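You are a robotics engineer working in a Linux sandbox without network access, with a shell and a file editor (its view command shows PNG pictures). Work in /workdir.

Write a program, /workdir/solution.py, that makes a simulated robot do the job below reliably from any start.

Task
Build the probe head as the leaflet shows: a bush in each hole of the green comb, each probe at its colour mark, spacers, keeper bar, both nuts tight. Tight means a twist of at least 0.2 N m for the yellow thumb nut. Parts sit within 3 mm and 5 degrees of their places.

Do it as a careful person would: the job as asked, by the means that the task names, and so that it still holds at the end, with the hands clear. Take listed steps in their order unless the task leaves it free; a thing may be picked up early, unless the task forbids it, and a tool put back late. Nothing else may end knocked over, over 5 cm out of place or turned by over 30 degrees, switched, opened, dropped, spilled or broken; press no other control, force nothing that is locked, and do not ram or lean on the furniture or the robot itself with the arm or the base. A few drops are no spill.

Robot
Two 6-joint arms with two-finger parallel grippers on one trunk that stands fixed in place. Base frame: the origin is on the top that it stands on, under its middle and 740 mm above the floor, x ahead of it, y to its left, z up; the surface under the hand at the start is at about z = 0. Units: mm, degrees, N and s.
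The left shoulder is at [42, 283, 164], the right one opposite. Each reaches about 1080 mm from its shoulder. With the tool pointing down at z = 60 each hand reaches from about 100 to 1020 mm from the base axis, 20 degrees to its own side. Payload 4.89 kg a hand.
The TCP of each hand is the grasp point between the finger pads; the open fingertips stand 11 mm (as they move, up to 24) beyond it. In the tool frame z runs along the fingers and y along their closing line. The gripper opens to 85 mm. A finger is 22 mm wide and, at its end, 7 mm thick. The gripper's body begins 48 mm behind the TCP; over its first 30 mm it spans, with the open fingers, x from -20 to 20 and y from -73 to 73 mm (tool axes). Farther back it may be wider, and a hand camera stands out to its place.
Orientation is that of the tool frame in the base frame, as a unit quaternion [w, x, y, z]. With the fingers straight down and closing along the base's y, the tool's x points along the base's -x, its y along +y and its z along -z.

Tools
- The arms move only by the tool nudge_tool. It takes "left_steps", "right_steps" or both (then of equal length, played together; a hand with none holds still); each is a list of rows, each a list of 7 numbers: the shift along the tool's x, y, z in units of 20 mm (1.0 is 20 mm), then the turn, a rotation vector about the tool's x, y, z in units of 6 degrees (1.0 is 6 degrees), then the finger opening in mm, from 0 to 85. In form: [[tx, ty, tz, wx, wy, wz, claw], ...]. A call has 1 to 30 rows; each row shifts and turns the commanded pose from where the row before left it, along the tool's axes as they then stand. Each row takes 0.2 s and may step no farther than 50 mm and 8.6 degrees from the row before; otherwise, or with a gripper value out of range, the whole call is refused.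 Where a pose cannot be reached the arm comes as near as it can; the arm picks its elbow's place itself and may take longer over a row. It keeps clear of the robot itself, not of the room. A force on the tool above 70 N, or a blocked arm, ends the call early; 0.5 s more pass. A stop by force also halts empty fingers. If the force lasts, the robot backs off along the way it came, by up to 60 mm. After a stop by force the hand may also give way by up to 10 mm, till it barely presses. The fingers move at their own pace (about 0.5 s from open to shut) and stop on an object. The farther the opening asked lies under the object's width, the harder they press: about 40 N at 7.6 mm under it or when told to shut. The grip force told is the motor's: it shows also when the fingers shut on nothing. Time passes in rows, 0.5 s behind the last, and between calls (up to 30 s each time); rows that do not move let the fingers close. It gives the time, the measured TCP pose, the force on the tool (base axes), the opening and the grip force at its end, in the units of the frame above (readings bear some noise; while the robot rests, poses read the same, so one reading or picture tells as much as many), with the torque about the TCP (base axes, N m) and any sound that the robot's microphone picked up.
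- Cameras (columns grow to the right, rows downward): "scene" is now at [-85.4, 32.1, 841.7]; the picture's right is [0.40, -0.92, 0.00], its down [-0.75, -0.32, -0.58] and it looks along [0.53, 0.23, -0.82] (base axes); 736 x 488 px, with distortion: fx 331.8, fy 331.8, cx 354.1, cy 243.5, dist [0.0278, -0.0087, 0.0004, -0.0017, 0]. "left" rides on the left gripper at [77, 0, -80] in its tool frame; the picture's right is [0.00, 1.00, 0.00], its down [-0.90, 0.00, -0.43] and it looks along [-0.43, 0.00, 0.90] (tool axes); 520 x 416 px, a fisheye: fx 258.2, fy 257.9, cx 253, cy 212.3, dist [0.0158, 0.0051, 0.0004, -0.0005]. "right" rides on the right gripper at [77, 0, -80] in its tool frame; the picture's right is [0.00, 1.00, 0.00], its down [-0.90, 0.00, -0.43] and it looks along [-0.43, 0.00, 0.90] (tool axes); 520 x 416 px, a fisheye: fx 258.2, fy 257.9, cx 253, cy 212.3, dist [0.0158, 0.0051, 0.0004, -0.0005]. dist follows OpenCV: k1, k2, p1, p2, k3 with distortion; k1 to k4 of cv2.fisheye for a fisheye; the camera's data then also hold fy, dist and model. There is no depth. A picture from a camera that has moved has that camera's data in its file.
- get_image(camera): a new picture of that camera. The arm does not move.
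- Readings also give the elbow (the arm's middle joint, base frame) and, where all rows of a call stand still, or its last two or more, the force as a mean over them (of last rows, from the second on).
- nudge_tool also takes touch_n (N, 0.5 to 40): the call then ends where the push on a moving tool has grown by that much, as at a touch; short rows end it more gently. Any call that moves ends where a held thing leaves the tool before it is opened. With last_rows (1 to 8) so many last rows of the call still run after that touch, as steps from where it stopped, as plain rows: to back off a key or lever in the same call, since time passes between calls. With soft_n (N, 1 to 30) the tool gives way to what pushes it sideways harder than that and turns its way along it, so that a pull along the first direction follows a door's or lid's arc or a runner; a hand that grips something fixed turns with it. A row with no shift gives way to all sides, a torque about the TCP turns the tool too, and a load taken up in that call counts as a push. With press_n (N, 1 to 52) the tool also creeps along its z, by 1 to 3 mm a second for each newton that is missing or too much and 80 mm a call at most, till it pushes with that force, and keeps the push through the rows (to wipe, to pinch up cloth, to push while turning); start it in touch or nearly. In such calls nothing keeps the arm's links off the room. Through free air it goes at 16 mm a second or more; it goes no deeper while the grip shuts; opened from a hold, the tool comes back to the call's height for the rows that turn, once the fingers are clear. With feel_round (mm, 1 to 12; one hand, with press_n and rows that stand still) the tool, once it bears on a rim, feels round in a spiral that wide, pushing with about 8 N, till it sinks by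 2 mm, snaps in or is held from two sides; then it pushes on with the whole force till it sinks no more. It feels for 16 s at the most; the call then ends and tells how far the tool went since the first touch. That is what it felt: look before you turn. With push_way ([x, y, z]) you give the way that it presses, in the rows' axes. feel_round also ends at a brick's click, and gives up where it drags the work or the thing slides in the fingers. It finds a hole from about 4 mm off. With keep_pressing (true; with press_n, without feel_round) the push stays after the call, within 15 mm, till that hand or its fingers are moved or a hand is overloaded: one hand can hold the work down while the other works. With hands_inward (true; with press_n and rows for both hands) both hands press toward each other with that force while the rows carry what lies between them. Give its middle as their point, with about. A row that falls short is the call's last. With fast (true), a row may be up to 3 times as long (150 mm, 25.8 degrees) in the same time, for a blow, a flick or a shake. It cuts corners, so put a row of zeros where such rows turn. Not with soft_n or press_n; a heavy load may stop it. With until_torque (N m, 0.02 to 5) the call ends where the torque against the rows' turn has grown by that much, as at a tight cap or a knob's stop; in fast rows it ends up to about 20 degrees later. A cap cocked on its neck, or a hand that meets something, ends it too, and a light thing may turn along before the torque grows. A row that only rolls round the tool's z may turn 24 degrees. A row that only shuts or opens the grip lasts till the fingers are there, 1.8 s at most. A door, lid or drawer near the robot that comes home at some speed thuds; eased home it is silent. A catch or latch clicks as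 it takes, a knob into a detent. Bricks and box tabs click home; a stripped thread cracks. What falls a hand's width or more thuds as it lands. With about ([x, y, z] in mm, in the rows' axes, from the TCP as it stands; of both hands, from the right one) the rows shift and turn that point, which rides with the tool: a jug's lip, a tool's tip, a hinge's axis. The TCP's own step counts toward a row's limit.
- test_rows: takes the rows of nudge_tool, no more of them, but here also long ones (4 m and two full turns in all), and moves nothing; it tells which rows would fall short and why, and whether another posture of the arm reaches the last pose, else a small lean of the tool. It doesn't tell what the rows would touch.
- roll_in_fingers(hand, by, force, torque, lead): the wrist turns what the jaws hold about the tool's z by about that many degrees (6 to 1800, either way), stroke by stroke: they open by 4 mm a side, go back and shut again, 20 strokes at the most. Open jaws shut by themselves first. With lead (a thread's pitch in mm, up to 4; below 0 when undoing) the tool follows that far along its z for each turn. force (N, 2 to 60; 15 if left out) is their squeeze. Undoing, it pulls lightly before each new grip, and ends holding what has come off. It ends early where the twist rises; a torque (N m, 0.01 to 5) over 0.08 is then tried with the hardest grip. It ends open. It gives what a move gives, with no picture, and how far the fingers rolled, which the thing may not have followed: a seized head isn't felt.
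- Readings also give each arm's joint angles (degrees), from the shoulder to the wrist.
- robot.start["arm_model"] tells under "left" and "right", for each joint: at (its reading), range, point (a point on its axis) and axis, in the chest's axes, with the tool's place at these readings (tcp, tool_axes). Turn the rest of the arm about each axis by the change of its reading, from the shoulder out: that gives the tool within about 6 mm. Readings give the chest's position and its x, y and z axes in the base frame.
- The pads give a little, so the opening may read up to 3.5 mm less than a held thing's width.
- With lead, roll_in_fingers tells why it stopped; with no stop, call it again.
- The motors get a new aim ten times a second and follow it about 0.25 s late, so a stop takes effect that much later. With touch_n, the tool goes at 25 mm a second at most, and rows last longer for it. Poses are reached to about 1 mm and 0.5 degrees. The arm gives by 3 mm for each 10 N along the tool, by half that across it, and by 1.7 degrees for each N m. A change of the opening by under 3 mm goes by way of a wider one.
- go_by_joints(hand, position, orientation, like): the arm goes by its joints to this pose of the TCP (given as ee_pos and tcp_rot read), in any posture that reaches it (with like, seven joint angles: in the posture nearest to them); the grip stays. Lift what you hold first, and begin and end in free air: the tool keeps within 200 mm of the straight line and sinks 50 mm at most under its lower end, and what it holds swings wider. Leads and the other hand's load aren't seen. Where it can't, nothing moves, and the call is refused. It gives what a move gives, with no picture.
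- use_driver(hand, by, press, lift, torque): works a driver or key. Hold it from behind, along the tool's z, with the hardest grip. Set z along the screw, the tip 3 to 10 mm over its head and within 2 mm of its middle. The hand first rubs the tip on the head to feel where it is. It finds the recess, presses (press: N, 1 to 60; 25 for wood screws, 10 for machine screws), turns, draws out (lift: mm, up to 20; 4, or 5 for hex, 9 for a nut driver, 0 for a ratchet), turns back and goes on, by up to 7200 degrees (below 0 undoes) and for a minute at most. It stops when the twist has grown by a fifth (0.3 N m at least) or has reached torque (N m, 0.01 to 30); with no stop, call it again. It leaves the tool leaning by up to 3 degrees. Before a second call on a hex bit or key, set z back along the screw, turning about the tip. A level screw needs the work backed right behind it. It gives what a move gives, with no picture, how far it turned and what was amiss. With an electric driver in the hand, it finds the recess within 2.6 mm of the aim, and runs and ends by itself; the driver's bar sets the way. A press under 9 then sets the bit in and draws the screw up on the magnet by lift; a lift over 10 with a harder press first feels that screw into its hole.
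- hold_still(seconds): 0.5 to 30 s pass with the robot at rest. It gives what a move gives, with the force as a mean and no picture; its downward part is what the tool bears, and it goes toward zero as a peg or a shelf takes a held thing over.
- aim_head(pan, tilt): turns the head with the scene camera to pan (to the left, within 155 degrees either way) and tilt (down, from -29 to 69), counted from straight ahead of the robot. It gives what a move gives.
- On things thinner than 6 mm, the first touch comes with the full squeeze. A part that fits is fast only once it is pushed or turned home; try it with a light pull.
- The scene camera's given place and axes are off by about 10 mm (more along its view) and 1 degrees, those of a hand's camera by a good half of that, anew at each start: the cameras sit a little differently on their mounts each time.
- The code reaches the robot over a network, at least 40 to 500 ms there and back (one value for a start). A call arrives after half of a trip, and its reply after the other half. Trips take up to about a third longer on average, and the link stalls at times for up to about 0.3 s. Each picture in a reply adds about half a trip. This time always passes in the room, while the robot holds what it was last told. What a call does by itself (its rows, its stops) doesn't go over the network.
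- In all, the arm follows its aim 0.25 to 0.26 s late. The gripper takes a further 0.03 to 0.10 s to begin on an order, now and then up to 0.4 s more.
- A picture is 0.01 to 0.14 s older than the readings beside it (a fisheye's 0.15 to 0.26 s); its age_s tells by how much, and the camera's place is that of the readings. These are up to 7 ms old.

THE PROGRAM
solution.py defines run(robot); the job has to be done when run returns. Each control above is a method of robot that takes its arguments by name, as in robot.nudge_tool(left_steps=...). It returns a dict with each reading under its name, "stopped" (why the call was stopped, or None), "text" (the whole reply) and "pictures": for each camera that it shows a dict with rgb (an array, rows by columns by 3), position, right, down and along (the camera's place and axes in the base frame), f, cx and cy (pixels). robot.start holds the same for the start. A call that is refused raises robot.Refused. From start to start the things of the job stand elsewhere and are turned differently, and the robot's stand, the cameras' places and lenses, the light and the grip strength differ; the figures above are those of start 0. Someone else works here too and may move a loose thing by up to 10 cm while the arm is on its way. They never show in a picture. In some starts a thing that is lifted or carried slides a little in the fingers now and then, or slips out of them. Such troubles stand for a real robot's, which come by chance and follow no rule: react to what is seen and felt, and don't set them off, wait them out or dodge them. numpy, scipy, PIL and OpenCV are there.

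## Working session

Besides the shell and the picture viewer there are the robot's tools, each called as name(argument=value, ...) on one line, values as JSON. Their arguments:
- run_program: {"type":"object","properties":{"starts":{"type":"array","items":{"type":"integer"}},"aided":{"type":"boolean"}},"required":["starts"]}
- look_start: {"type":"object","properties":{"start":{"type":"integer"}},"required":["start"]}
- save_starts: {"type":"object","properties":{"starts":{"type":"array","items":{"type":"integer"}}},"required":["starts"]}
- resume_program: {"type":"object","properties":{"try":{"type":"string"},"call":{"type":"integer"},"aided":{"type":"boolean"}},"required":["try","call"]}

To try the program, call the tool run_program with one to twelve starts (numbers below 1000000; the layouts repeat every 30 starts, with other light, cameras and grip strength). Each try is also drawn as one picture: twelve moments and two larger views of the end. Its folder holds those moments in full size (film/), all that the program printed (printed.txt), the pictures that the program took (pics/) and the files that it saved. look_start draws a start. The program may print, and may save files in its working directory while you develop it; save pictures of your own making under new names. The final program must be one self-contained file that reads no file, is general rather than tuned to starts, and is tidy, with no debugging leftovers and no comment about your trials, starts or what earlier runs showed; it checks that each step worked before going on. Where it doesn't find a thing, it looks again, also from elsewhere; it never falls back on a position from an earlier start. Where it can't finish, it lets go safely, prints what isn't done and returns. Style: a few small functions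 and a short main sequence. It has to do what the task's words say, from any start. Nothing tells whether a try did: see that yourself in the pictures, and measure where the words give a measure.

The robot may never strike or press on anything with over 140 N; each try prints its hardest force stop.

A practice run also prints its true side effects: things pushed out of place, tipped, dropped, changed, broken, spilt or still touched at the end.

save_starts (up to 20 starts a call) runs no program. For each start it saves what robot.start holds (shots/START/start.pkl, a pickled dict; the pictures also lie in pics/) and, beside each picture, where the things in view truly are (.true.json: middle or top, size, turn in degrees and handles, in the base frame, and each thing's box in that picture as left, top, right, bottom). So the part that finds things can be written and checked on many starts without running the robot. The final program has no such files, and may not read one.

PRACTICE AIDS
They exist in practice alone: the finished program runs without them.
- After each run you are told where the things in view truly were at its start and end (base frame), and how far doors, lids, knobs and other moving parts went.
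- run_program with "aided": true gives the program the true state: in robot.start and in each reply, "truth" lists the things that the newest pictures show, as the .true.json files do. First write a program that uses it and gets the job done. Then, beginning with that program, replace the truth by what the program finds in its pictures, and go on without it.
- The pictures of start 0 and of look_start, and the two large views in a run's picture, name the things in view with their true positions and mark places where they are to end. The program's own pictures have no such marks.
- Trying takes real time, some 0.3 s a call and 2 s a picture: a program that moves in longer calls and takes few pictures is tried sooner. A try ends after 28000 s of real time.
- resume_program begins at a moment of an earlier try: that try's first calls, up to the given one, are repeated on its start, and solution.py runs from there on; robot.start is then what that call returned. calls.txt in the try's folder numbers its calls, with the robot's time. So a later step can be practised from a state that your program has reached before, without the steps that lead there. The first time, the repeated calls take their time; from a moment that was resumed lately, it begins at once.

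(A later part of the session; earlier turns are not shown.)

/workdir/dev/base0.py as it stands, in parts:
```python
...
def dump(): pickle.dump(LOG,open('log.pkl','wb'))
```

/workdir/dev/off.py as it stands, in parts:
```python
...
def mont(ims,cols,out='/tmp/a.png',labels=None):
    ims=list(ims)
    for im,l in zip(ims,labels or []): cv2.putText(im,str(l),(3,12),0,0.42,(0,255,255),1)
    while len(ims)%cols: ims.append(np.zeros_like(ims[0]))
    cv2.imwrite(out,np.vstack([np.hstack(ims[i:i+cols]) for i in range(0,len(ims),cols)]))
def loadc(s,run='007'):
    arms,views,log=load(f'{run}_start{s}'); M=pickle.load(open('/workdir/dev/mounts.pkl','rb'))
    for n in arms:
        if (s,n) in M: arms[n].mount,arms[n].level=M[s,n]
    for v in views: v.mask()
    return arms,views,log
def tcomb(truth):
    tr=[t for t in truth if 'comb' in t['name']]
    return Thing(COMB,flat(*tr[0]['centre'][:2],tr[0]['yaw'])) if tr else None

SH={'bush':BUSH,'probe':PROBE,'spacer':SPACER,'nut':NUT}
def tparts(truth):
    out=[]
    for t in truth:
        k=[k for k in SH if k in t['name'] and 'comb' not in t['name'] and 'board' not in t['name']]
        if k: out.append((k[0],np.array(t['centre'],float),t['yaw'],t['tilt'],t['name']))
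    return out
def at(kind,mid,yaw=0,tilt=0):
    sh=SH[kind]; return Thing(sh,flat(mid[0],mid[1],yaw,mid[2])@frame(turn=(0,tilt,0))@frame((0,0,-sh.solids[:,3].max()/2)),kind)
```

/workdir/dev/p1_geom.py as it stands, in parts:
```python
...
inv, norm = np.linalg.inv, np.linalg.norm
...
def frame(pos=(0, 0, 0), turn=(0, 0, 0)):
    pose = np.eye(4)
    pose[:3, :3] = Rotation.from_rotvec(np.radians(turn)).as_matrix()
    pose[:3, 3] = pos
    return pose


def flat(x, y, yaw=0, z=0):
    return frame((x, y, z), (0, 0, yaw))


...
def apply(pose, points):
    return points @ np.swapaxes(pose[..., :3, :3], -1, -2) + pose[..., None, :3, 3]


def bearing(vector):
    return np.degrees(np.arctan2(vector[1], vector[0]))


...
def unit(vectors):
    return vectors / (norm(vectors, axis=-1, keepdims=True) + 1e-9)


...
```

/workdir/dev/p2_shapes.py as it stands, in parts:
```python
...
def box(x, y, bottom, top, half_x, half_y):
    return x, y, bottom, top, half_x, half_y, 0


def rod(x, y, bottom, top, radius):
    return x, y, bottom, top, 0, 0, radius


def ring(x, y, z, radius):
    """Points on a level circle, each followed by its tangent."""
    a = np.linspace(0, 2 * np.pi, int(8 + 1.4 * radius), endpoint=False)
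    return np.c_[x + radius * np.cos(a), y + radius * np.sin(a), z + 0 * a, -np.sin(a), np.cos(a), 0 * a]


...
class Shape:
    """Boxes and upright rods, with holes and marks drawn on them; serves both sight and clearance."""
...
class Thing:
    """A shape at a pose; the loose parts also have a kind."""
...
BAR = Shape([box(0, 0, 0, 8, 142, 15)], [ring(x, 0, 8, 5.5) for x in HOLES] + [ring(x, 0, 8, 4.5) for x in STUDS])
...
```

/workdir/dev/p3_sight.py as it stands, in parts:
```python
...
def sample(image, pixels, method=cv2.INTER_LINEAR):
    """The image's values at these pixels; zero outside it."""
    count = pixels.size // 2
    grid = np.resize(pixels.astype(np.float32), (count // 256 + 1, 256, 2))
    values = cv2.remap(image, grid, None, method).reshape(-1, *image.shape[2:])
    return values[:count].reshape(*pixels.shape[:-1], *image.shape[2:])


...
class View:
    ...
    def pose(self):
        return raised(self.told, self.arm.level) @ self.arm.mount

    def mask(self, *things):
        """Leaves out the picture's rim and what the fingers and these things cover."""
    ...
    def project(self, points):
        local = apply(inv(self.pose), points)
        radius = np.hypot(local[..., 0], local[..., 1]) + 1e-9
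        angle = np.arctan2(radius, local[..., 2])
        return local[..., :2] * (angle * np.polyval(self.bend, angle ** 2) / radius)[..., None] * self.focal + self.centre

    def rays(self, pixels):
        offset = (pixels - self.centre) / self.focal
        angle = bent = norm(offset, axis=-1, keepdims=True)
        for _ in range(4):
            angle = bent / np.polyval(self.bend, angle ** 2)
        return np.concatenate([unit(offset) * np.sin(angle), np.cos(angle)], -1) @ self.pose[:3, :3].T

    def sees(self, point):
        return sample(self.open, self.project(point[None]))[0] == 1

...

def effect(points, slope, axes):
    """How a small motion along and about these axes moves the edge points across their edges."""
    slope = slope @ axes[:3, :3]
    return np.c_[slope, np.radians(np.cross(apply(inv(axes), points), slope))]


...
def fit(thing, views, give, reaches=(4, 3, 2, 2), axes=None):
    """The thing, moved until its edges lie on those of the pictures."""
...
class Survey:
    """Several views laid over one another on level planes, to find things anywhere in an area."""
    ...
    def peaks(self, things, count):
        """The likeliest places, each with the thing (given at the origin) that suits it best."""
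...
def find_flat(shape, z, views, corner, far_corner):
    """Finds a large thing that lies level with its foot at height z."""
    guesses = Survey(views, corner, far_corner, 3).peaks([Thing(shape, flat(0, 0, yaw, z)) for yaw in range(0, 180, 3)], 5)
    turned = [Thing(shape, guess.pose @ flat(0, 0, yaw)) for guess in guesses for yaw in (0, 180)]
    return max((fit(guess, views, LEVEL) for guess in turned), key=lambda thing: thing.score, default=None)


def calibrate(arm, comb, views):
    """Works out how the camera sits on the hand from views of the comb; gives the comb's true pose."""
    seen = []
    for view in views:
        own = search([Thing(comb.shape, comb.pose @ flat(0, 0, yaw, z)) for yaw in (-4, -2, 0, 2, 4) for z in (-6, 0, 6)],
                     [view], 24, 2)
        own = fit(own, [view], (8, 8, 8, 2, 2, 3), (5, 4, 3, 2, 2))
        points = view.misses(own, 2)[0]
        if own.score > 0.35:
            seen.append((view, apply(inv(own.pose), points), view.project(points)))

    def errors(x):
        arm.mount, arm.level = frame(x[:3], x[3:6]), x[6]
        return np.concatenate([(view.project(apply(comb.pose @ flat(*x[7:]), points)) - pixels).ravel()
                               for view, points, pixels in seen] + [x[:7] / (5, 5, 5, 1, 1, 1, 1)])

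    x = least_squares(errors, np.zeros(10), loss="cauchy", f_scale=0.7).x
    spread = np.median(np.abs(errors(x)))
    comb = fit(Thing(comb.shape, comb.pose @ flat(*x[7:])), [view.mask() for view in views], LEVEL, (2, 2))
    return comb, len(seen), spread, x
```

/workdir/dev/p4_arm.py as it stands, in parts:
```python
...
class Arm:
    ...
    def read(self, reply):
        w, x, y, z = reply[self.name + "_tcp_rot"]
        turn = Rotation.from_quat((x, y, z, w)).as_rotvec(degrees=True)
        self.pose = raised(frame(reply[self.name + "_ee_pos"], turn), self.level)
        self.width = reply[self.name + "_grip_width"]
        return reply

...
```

View /tmp/a.png

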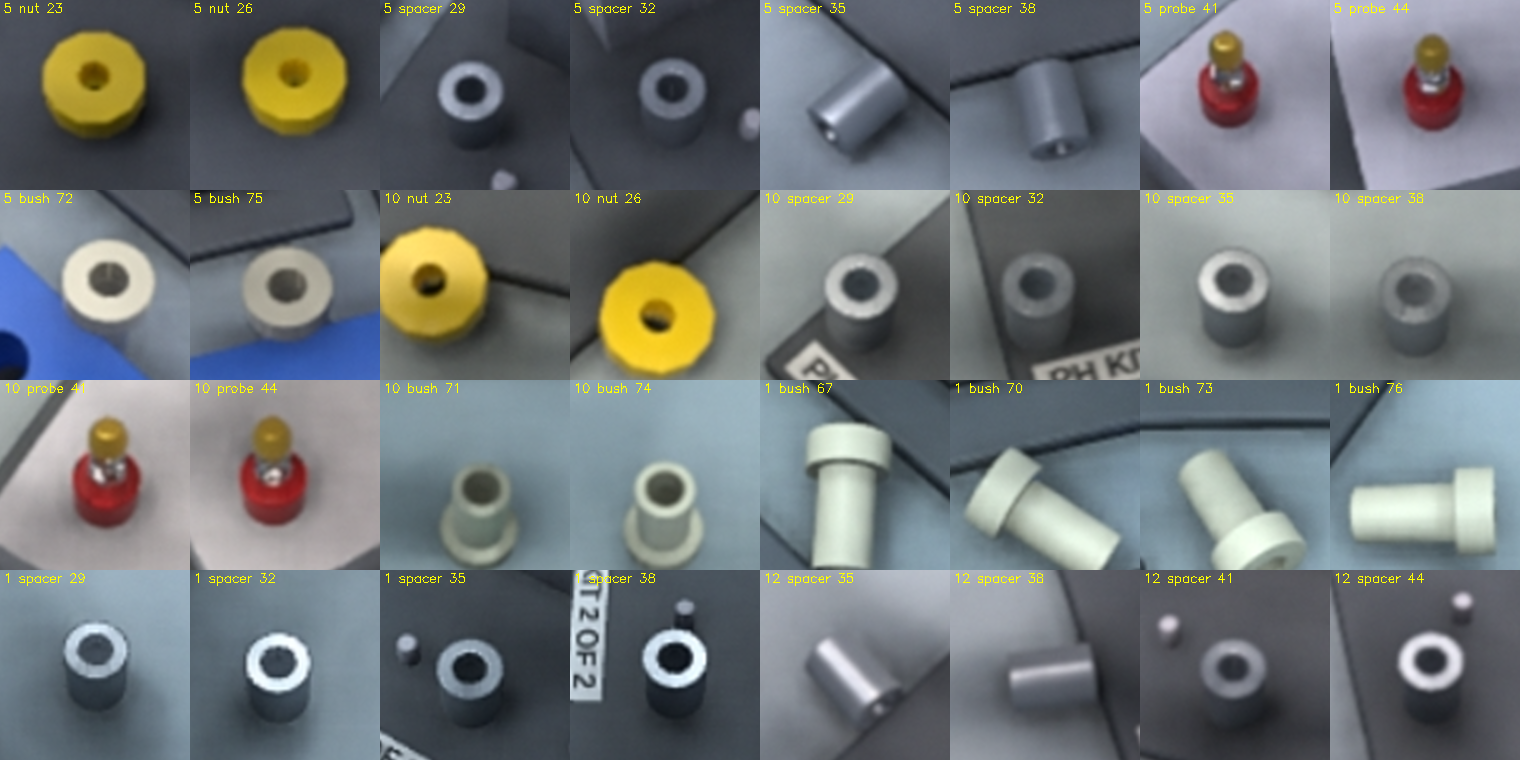

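```bash
cd /workdir; cat >> dev/off.py <<'E'
def ortho(vs,z,x0,x1,y0,y1,sc=1.0,grid=50,origin=(0,0)):
    X,Y=np.meshgrid(np.arange(x1,x0,-1/sc),np.arange(y1,y0,-1/sc),indexing='ij'); P=np.dstack([X+origin[0],Y+origin[1],X*0+z]); tot=0;W=1e-9
    for v in vs:
        uv=v.project(P).astype(np.float32); w=(cv2.remap(v.open,uv,None,1)*unit(v.pose[:3,3]-P)[...,2].clip(0)**4)[...,None]
        tot=tot+cv2.remap(v.rgb[...,::-1].copy(),uv,None,cv2.INTER_CUBIC)*w; W=W+w
    im=(tot/W).astype(np.uint8)
    for x in range(int(np.ceil(x0/grid))*grid,int(x1),grid):
        r=int((x1-x)*sc); im[r:r+1,::4]=(0,255,255); cv2.putText(im,str(x),(0,r),0,0.4,(0,255,255))
    for y in range(int(np.ceil(y0/grid))*grid,int(y1),grid):
        r=int((y1-y)*sc); im[::4,r:r+1]=(0,255,255); cv2.putText(im,str(y),(r,10),0,0.4,(0,255,255))
    return im
E
cat > /tmp/t.py <<'E'
exec(open('/workdir/dev/off.py').read())
arms,views,log=loadc(6); o=(298,-165)
vs=[v for v in views if v.tag=='survey' and v.arm.name=='right']
print([v.pose[:3,3] for v in vs])
ims=[ortho(vs[2:],z,-380,340,-480,300,1,origin=o) for z in (4,120)]
mont(ims,2)
E
python3 /tmp/t.py
```

```text
[array([131.14,  96.64, 266.45]), array([289.06,  83.57, 328.98]), array([323.61, -99.43, 324.88]), array([ 256.95, -262.93,  327.47]), array([170.63, -80.76, 326.69])]
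```

View /tmp/a.png

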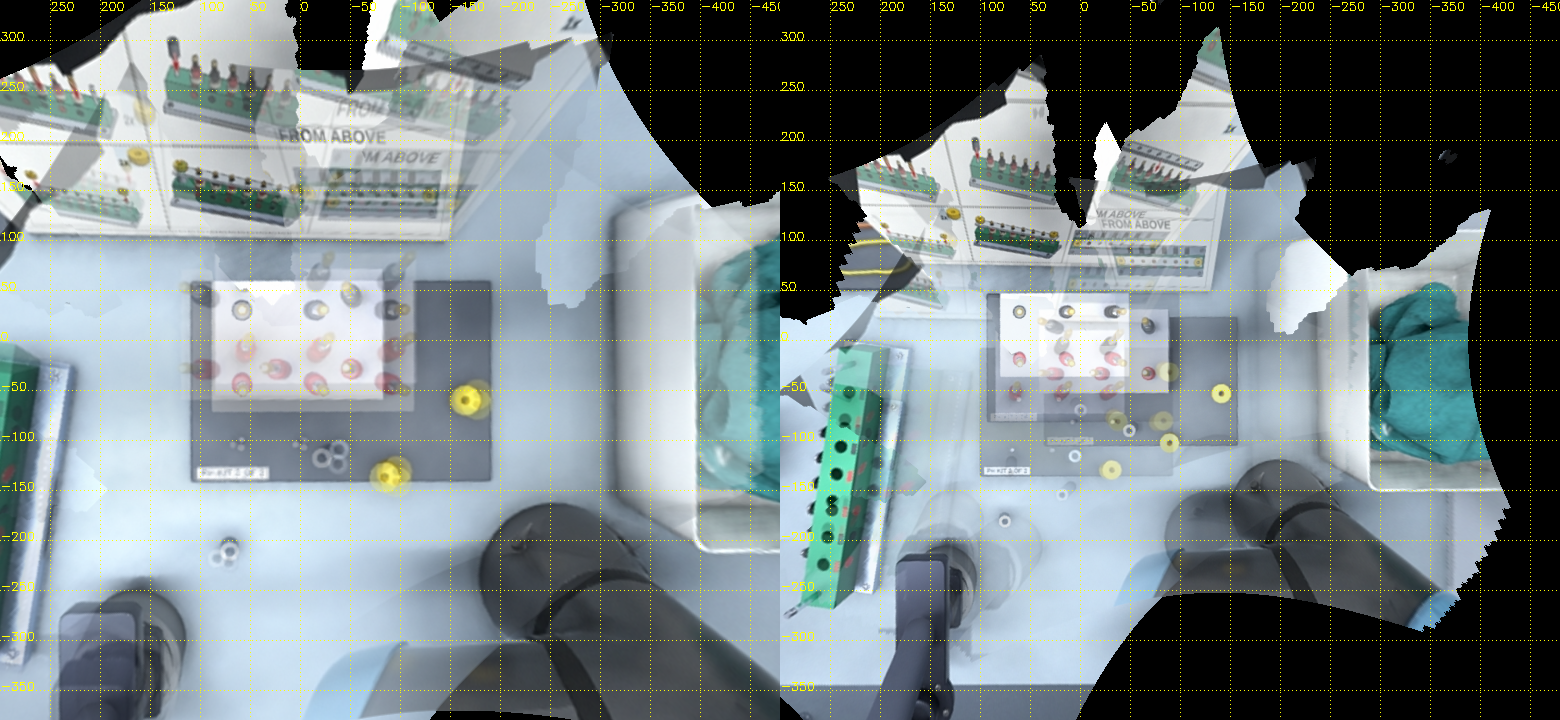

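```bash
cd /workdir; cat > /tmp/t.py <<'E'
exec(open('/workdir/dev/off.py').read())
ims=[];lab=[]
for s,o in ((0,(398,-65)),(5,(398,-65)),(16,(398,-15)),(10,(398,-165)),(12,(398,-165)),(1,(348,-165))):
    arms,views,log=loadc(s)
    vs=[v for v in views if v.tag in('survey','nut') and v.arm.name=='right']
    v=min(vs,key=lambda v:v.pose[1,3]-v.pose[2,3]); print(s,v.pose[:3,3])
    ims.append(ortho([v],4,-330,200,-520,130,0.8,origin=o)); lab.append('      %d'%s)
mont(ims,3,labels=lab)
E
python3 /tmp/t.py
```

```text
0 [ 259.8  -274.85  345.72]
5 [ 266.37 -273.66  335.07]
16 [ 258.71 -272.78  325.45]
10 [ 179.42 -271.31  157.64]
12 [ 303.79 -339.78  209.07]
1 [ 267.1  -271.52  334.24]
```

View /tmp/a.png

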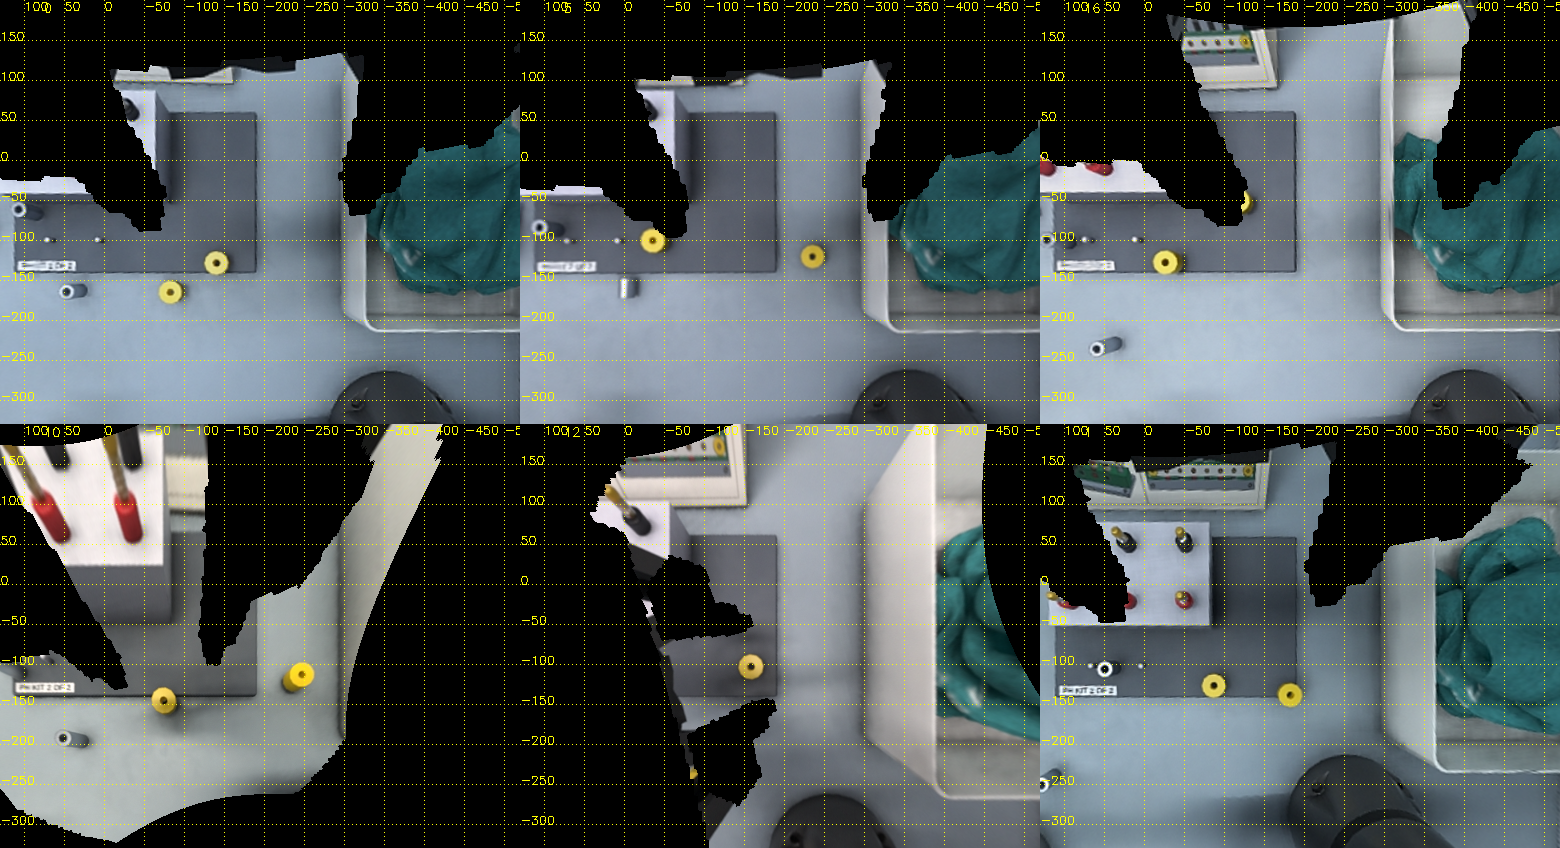

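```bash
cd /workdir; cat > /tmp/t.py <<'E'
exec(open('/workdir/dev/off.py').read())
sift=cv2.SIFT_create()
for s,o in ((0,(398,-65)),(6,(298,-165)),(16,(398,-15)),(5,(398,-65))):
    arms,views,log=loadc(s)
    vs=[v for v in views if v.arm.name=='right' or v.tag=='calib']
    F=[sift.detectAndCompute(cv2.cvtColor(v.rgb,cv2.COLOR_RGB2GRAY),(v.open>0).astype(np.uint8)) for v in vs]; P=[]
    for i,j in itertools.combinations(range(len(vs)),2):
        a,b=vs[i].pose[:3,3],vs[j].pose[:3,3]
        if norm(a-b)<70 or F[i][1] is None or F[j][1] is None: continue
        for m in cv2.BFMatcher().knnMatch(F[i][1],F[j][1],2):
            if len(m)<2 or m[0].distance>0.7*m[1].distance: continue
            r=vs[i].rays(np.array(F[i][0][m[0].queryIdx].pt)); q=vs[j].rays(np.array(F[j][0][m[0].trainIdx].pt))
            if r@q>0.97: continue
            t=np.linalg.lstsq(np.c_[r,-q],b-a,rcond=None)[0]
            if t.min()>0 and norm(a+r*t[0]-b-q*t[1])<1: P.append(a+r*t[0]-(*o,0))
    P=np.array(P); L=P[(P[:,0]>85)&(P[:,0]<330)&(P[:,1]>-170)&(P[:,1]<270)&(P[:,2]>15)&(P[:,2]<400)]
    x=least_squares(lambda x:x[0]+x[1]*L[:,2]+x[2]*L[:,1]-L[:,0],[100,.3,0],loss='cauchy',f_scale=2); g=np.abs(x.fun)<4
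    print(s,len(L),g.sum(),x.x,'top',np.sort(L[g,2])[-4:])
    if s==0:
        v=views[0]; st=log[0][2]['pictures']['scene']
        for uv in ((411,143),(573,187),(531,287),(386,251)):
            K=np.array([[st['f'],0,st['cx']],[0,st['fy'],st['cy']],[0,0,1]]); u=cv2.undistortPoints(np.array(uv,float)[None,None],K,np.array(st['dist'],float))[0,0]
            r=u[0]*np.array(st['right'])+u[1]*np.array(st['down'])+st['along']; p=np.array(st['position'])-(*o,0); n=np.array([-1,x.x[2],x.x[1]])
            print('  corner',p+r*(-x.x[0]-p@n)/(r@n))
arms,views,log=loadc(6); vs=[v for v in views if v.tag=='survey' and v.arm.name=='left']
ims=[ortho(vs[1:3],z,-170,380,-260,300,1.35,origin=(298,415)) for z in (4,32)]
mont(ims,2)
E
python3 /tmp/t.py
```

```text
0 881 828 [95.33  0.59  0.02] top [160.67 164.67 165.94 167.27]
  corner [257.28 249.26 266.78]
  corner [ 249.87 -156.73  267.9 ]
  corner [ 106.67 -177.85   25.27]
  corner [ 89.58 235.66 -17.74]
6 874 848 [98.32  0.58  0.01] top [159.08 160.08 168.44 190.15]
16 979 961 [81.85  0.58 -0.03] top [152.64 153.81 153.81 153.93]
5 1281 1211 [91.09  0.58 -0.01] top [165.66 167.1  167.39 188.33]
```

View /tmp/a.png

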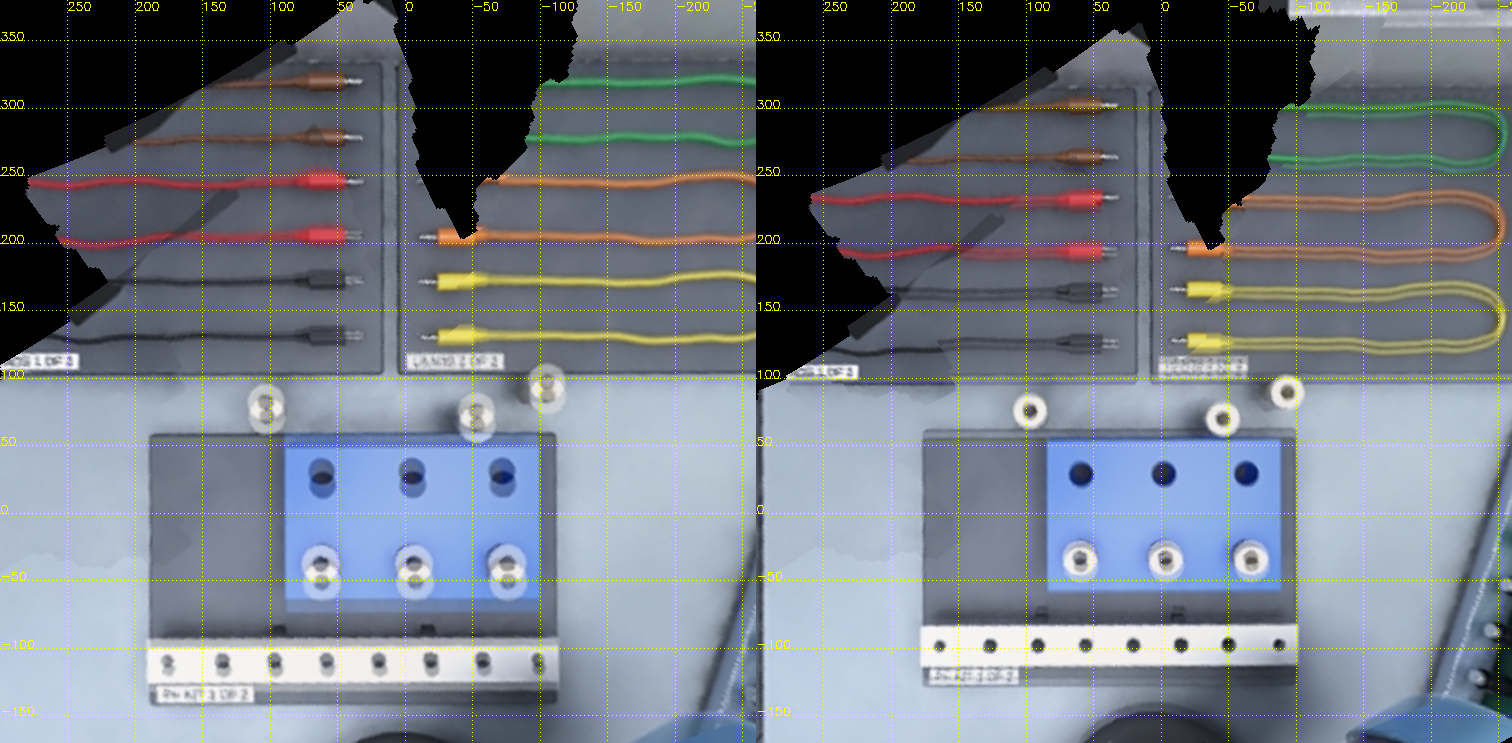

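```bash
cd /workdir; python3 - <<'E'
s=open('dev/p2_shapes.py').read()
s=s[:s.index('BUSH = ')]+'''SEATS = [(x, y) for x in (-30, 30) for y in (-60, 0, 60)]
BUSH_RACK = Shape([box(0, 0, 8, 38, 55, 85), box(-40, 40, 0, 8, 100, 150)], [ring(x, y, 38, 8.5) for x, y in SEATS])
PROBE_RACK = Shape([box(0, 0, 8, 54, 55, 85), box(-40, -40, 0, 8, 100, 150)], [ring(x, y, 54, 8.5) for x, y in SEATS])


class Kind:
    """A sort of round part, with z up its axis from the end that goes in first."""

    def __init__(self, name, shape, grip, sunk, tint):
        self.name, self.shape, self.grip, self.sunk, self.tint = name, shape, grip, sunk, tint
        self.length, self.radius = shape.solids[:, 3].max(), shape.solids[:, 6].max()

    def seated(self, pose):
        """The part as it shows when it sits in a hole."""
        return Thing(Shape([s for s in self.shape.solids if s[2] >= self.sunk], self.shape.drawn[1:]), pose, self)

    def resting(self, floor):
        """The ways it can stand or lie at the origin on a surface of this height."""
        thinnest = self.shape.solids[:, 6].min()
        slope = np.degrees(np.arctan2(self.radius - thinnest, self.sunk or 1))
        middle = frame((0, 0, -self.length / 2))
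        lying = frame((0, 0, floor + thinnest + self.length / 2 * np.sin(np.radians(slope))), (0, 90 - slope, 0)) @ middle
        poses = [flat(0, 0, yaw) @ lying for yaw in range(0, 360 if self.sunk else 180, 15 if self.length < 50 else 8)]
        if self.length < 50:
            poses += [frame((0, 0, floor + self.length / 2), (0, tilt, 0)) @ middle for tilt in (0, 180)[:1 + (self.sunk > 0)]]
        return [Thing(self.shape, pose, self) for pose in poses]


PROBE = Shape([rod(0, 0, 0, 44, 4), rod(0, 0, 44, 58, 8.5), rod(0, 0, 58, 79, 4)])
BUSH = Kind("bush", Shape([rod(0, 0, 0, 28, 8), rod(0, 0, 28, 38, 12)], [ring(0, 0, z, 5) for z in (0, 38)]), 33, 28, None)
RED_PROBE = Kind("red probe", PROBE, 51, 44, None)
BLACK_PROBE = Kind("black probe", PROBE, 51, 44, None)
SPACER = Kind("spacer", Shape([rod(0, 0, 0, 24, 9)], [ring(0, 0, z, 4.6) for z in (0, 24)]), 17, 0, None)
NUT = Kind("nut", Shape([rod(0, 0, 0, 16, 13.8)], [ring(0, 0, z, 4.2) for z in (0, 16)]), 10, 0, None)

'''
open('dev/p2_shapes.py','w').write(s)
s=open('dev/off.py').read()
s=s.replace("SH={'bush':BUSH,'probe':PROBE,'spacer':SPACER,'nut':NUT}","SH={'bush':BUSH,'red contact':RED_PROBE,'black contact':BLACK_PROBE,'spacer':SPACER,'nut':NUT}")
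s=s.replace("out.append((k[0],","out.append((SH[k[0]],").replace("sh=SH[kind];","sh=kind.shape;")
open('dev/off.py','w').write(s)
s=open('dev/p3_sight.py').read()
s=s.replace('''def effect(points''','''def colour(points, views):
    """The colour at these points against the bench's: red and blue over green, and brightness (logarithms)."""
    values = [np.zeros((1, 3))]
    for view in views:
        pixels = view.project(points)
        values.append(sample(view.image, pixels)[sample(view.open, pixels) == 1] - view.arm.grey)
    red, green, blue = np.vstack(values).T
    return np.median([red - green, blue - green, green], axis=1)


def part_colour(part, views):
    _, _, bottom, top, _, _, radius = max(part.shape.solids, key=lambda solid: solid[6])
    return colour(apply(part.pose, ring(0, 0, (bottom + top) / 2, 0.72 * radius)[:, :3]), views)


def effect(points''')
s=s.replace('''    spread = np.median''','''    arm.grey = np.median(np.vstack([view.image[view.open == 1] for view in views]), axis=0)
    spread = np.median''')
open('dev/p3_sight.py','w').write(s)
s=open('dev/off.py').read()
s=s.replace("    for v in views: v.mask()\n","""    for v in views: v.mask()
    for a in arms.values():
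        vs=[v for v in views if v.tag=='calib' and v.arm is a]
        if vs: a.grey=np.median(np.vstack([v.image[v.open==1] for v in vs]),axis=0)
""")
open('dev/off.py','w').write(s)
E
cat > /tmp/t.py <<'E'
exec(open('/workdir/dev/off.py').read())
rows=[]
for s in (0,1,5,6,10,12,16,3):
    arms,views,log=loadc(s); truth={}
    for r in log:
        for p in tparts(r[2].get('truth') or []): truth[p[0].name,tuple(p[1])]=p
    truth=list(truth.values())
    for n,rack,kinds,area in (('right',PROBE_RACK,(SPACER,NUT),((60,-470),(480,150))),('left',BUSH_RACK,(BUSH,),((150,150),(560,730)))):
        vs=[v for v in views if v.tag=='survey' and v.arm.name==n]
        vs=[v for i,v in enumerate(vs) if all(norm(v.pose[:3,3]-w.pose[:3,3])>20 for w in vs[:i])]
        if n=='right' and len(vs)<4: vs+=views[:1]
        t=time.time(); r=find_flat(rack,0,vs,*area); print(s,n,len(vs),'rack',r.pose[:2,3],'%.1f %.2f %.1fs'%(bearing(r.pose[:,0]),r.score,time.time()-t),end=' ')
        if n=='left': b=find_flat(BAR,18,vs,*area); print('bar',b.pose[:2,3],'%.1f %.2f'%(bearing(b.pose[:,0]),b.score),end='')
        print()
        sv=Survey(vs,*area)
        for k in kinds:
            t=time.time(); pk=sv.peaks(k.resting(0)+k.resting(8),12); t1=time.time()-t; out=[]
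            for g in pk:
                near=[v for v in vs if v.sees(g.middle)]
                if not near: continue
                f=fit(g,near,(3,3,3,6,6,10),(3,2,2)); c=part_colour(f,near)
                d=min([(norm((f.middle-p[1])[:2]),f.middle[2]-p[1][2]) for p in truth if p[0] is k]+[(99,0)])
                tag='T' if d[0]<8 else 'N' if (k is NUT and c[1]<-.5) else 'f'
                rows.append((k.name,tag,g.score,f.score,*c,*d))
                out.append('%s%.2f/%.2f'%(tag,g.score,f.score))
            print('    ',k.name,'%.1f %.1fs'%(t1,time.time()-t),' '.join(out[:9]), '| true:',sum(p[0] is k and (k is not BUSH or p[1][2]!=29) for p in truth))
pickle.dump(rows,open('/tmp/rows.pkl','wb'))
for k in ('bush','spacer','nut'):
    a=np.array([r[2:] for r in rows if r[0]==k and r[1]!='f']); print(k,len(a),a.min(0),np.median(a,0),a.max(0))
E
python3 /tmp/t.py
```

```text
0 right 5 rack [397.53 -65.31] -0.1 0.75 1.0s 
     spacer 1.8 2.0s T0.85/0.74 T0.83/0.74 f0.76/0.64 f0.62/0.25 f0.62/0.38 f0.61/0.44 f0.48/0.44 f0.47/0.24 f0.46/0.29 | true: 2
     nut 0.9 1.1s T0.84/0.81 T0.84/0.83 f0.65/0.53 f0.63/0.56 f0.55/0.53 f0.53/0.28 f0.53/0.39 f0.52/0.53 f0.50/0.24 | true: 2
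0 left 4 rack [397.54 513.23] -0.0 0.82 0.8s bar [297.35 553.66] -90.1 0.87
     bush 1.9 2.0s T0.89/0.78 T0.89/0.69 T0.89/0.71 T0.87/0.44 T0.83/0.71 f0.80/0.48 T0.76/0.69 f0.76/0.49 f0.74/0.33 | true: 3
1 right 4 rack [ 347.21 -164.78] -0.1 0.75 0.7s 
     spacer 1.4 1.5s T0.85/0.77 T0.78/0.72 f0.71/0.51 f0.70/0.59 f0.62/0.18 f0.54/0.43 f0.52/0.42 f0.48/0.11 f0.47/0.34 | true: 2
     nut 0.8 0.9s T0.81/0.84 T0.77/0.80 f0.64/0.53 f0.64/0.38 f0.57/0.10 f0.57/0.12 f0.54/0.08 f0.52/0.16 f0.52/0.42 | true: 2
1 left 4 rack [346.68 415.79] -0.1 0.89 0.7s bar [246.43 456.14] -90.2 0.88
     bush 1.8 2.0s T0.89/0.76 T0.88/0.73 T0.85/0.67 T0.84/0.53 f0.81/0.47 f0.80/0.41 f0.78/0.47 f0.73/0.31 f0.71/0.43 | true: 5
5 right 5 rack [398.77 -65.29] 0.0 0.73 0.9s 
     spacer 1.7 1.9s T0.81/0.70 f0.74/0.65 f0.62/0.48 f0.62/0.48 f0.61/0.49 f0.59/0.36 f0.58/0.26 T0.49/0.30 f0.49/0.43 | true: 2
     nut 0.9 1.1s N0.85/0.84 N0.82/0.82 f0.77/0.42 f0.67/0.35 f0.67/0.29 f0.63/0.53 f0.61/0.41 f0.57/0.13 f0.53/0.21 | true: 0
5 left 4 rack [399.04 514.27] 0.1 0.79 0.8s bar [298.91 554.64] 90.1 0.88
     bush 1.9 2.1s T0.89/0.76 T0.89/0.77 T0.88/0.70 T0.88/0.71 T0.87/0.57 f0.81/0.49 T0.80/0.74 f0.79/0.31 f0.69/0.30 | true: 1
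6 right 5 rack [ 297.3  -165.22] 0.1 0.74 0.8s 
     spacer 1.6 1.7s T0.85/0.72 T0.75/0.72 f0.72/0.61 f0.71/0.51 f0.58/0.13 f0.57/0.35 f0.50/0.13 f0.48/0.26 f0.48/0.28 | true: 2
     nut 0.8 0.9s N0.83/0.81 T0.80/0.80 f0.66/0.43 f0.62/0.52 f0.56/0.38 f0.55/0.22 f0.55/0.37 f0.53/0.29 f0.53/0.16 | true: 1
6 left 4 rack [297.75 413.94] 0.1 0.81 0.6s bar [197.35 453.61] -89.8 0.85
     bush 1.8 2.0s T0.88/0.70 T0.88/0.69 T0.87/0.67 T0.87/0.77 T0.87/0.79 T0.85/0.72 f0.78/0.47 f0.74/0.43 f0.69/0.33 | true: 3
10 right 3 rack [ 399.02 -164.78] 0.2 0.74 0.6s 
     spacer 1.2 1.3s T0.75/0.72 T0.73/0.69 f0.66/0.55 f0.62/0.42 f0.60/0.43 f0.58/0.38 f0.57/0.08 f0.56/0.46 f0.54/0.67 | true: 2
     nut 0.8 0.9s N0.70/0.77 f0.63/0.30 f0.61/0.28 f0.59/0.27 f0.58/0.62 f0.58/0.37 f0.58/0.54 f0.56/0.33 f0.56/0.12 | true: 0
10 left 4 rack [397.63 414.77] 0.1 0.85 0.7s bar [297.52 453.71] 90.4 0.87
     bush 1.9 2.1s T0.89/0.77 T0.89/0.71 T0.88/0.74 T0.87/0.74 f0.83/0.46 f0.83/0.45 f0.82/0.41 T0.79/0.27 f0.78/0.32 | true: 3
12 right 3 rack [ 398.55 -166.63] -0.5 0.76 0.8s 
     spacer 1.3 1.5s T0.82/0.71 f0.64/0.54 f0.61/0.23 f0.59/0.35 f0.58/0.03 f0.55/0.42 f0.55/0.46 f0.54/0.37 f0.52/0.28 | true: 2
     nut 0.8 0.9s N0.76/0.80 f0.73/0.38 N0.64/0.75 f0.64/0.36 f0.60/0.36 f0.60/0.17 f0.58/0.35 f0.57/0.43 f0.56/0.23 | true: 0
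12 left 4 rack [398.26 415.15] 0.2 0.84 0.8s bar [297.93 454.87] -89.8 0.89
     bush 2.1 2.3s T0.89/0.77 T0.89/0.74 T0.87/0.62 T0.87/0.68 T0.86/0.65 T0.85/0.74 f0.81/0.45 f0.80/0.48 f0.75/0.32 | true: 4
16 right 5 rack [398.97 -14.88] -0.1 0.74 0.8s 
     spacer 1.5 1.7s T0.82/0.66 T0.79/0.72 f0.75/0.52 f0.72/0.60 f0.57/0.27 f0.51/0.26 f0.45/0.28 f0.44/0.19 f0.41/0.12 | true: 2
     nut 0.9 1.1s T0.83/0.80 T0.83/0.84 f0.63/0.45 f0.63/0.50 f0.52/0.17 f0.50/0.20 f0.50/0.39 f0.49/0.22 f0.47/0.30 | true: 2
16 left 4 rack [397.46 566.06] 0.2 0.83 0.7s bar [296.89 605.47] 90.2 0.86
     bush 1.8 2.0s T0.89/0.70 T0.88/0.66 T0.86/0.57 T0.83/0.45 f0.80/0.37 f0.78/0.37 f0.77/0.31 f0.76/0.29 f0.65/0.22 | true: 4
3 right 3 rack [ 397.75 -115.25] -0.2 0.79 0.6s 
     spacer 1.2 1.3s T0.74/0.69 f0.71/0.61 T0.70/0.63 f0.64/0.55 f0.61/0.12 f0.60/0.44 f0.55/0.47 f0.51/0.27 f0.51/0.28 | true: 2
     nut 0.7 0.8s N0.81/0.85 N0.69/0.78 f0.64/0.41 f0.63/0.43 f0.61/0.65 f0.60/0.36 f0.58/0.39 f0.55/0.18 f0.53/0.38 | true: 0
3 left 4 rack [397.66 465.84] -0.0 0.83 0.7s bar [297.5  505.96] 89.9 0.89
     bush 2.0 2.1s T0.89/0.76 T0.89/0.76 T0.89/0.72 T0.87/0.67 T0.86/0.68 T0.79/0.45 f0.79/0.39 f0.76/0.38 f0.75/0.36 | true: 3
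bush 47 [ 0.56  0.27  0.02 -0.13 -0.41  0.19 -1.42] [ 0.87  0.7   0.1  -0.08  0.33  1.42  0.99] [0.89 0.79 0.17 0.02 0.42 2.81 2.36]
spacer 16 [ 0.49  0.3   0.02 -0.   -0.46  0.12 -1.67] [ 0.78  0.71  0.04  0.03 -0.2   0.88  0.38] [0.85 0.77 0.08 0.06 0.   5.77 4.85]
nut 16 [ 0.53  0.7   0.14 -1.29 -0.    0.3  -0.67] [ 0.81  0.81  0.22 -1.07  0.23 99.    0.  ] [ 0.85  0.85  0.26 -0.72  0.41 99.    1.  ]
```

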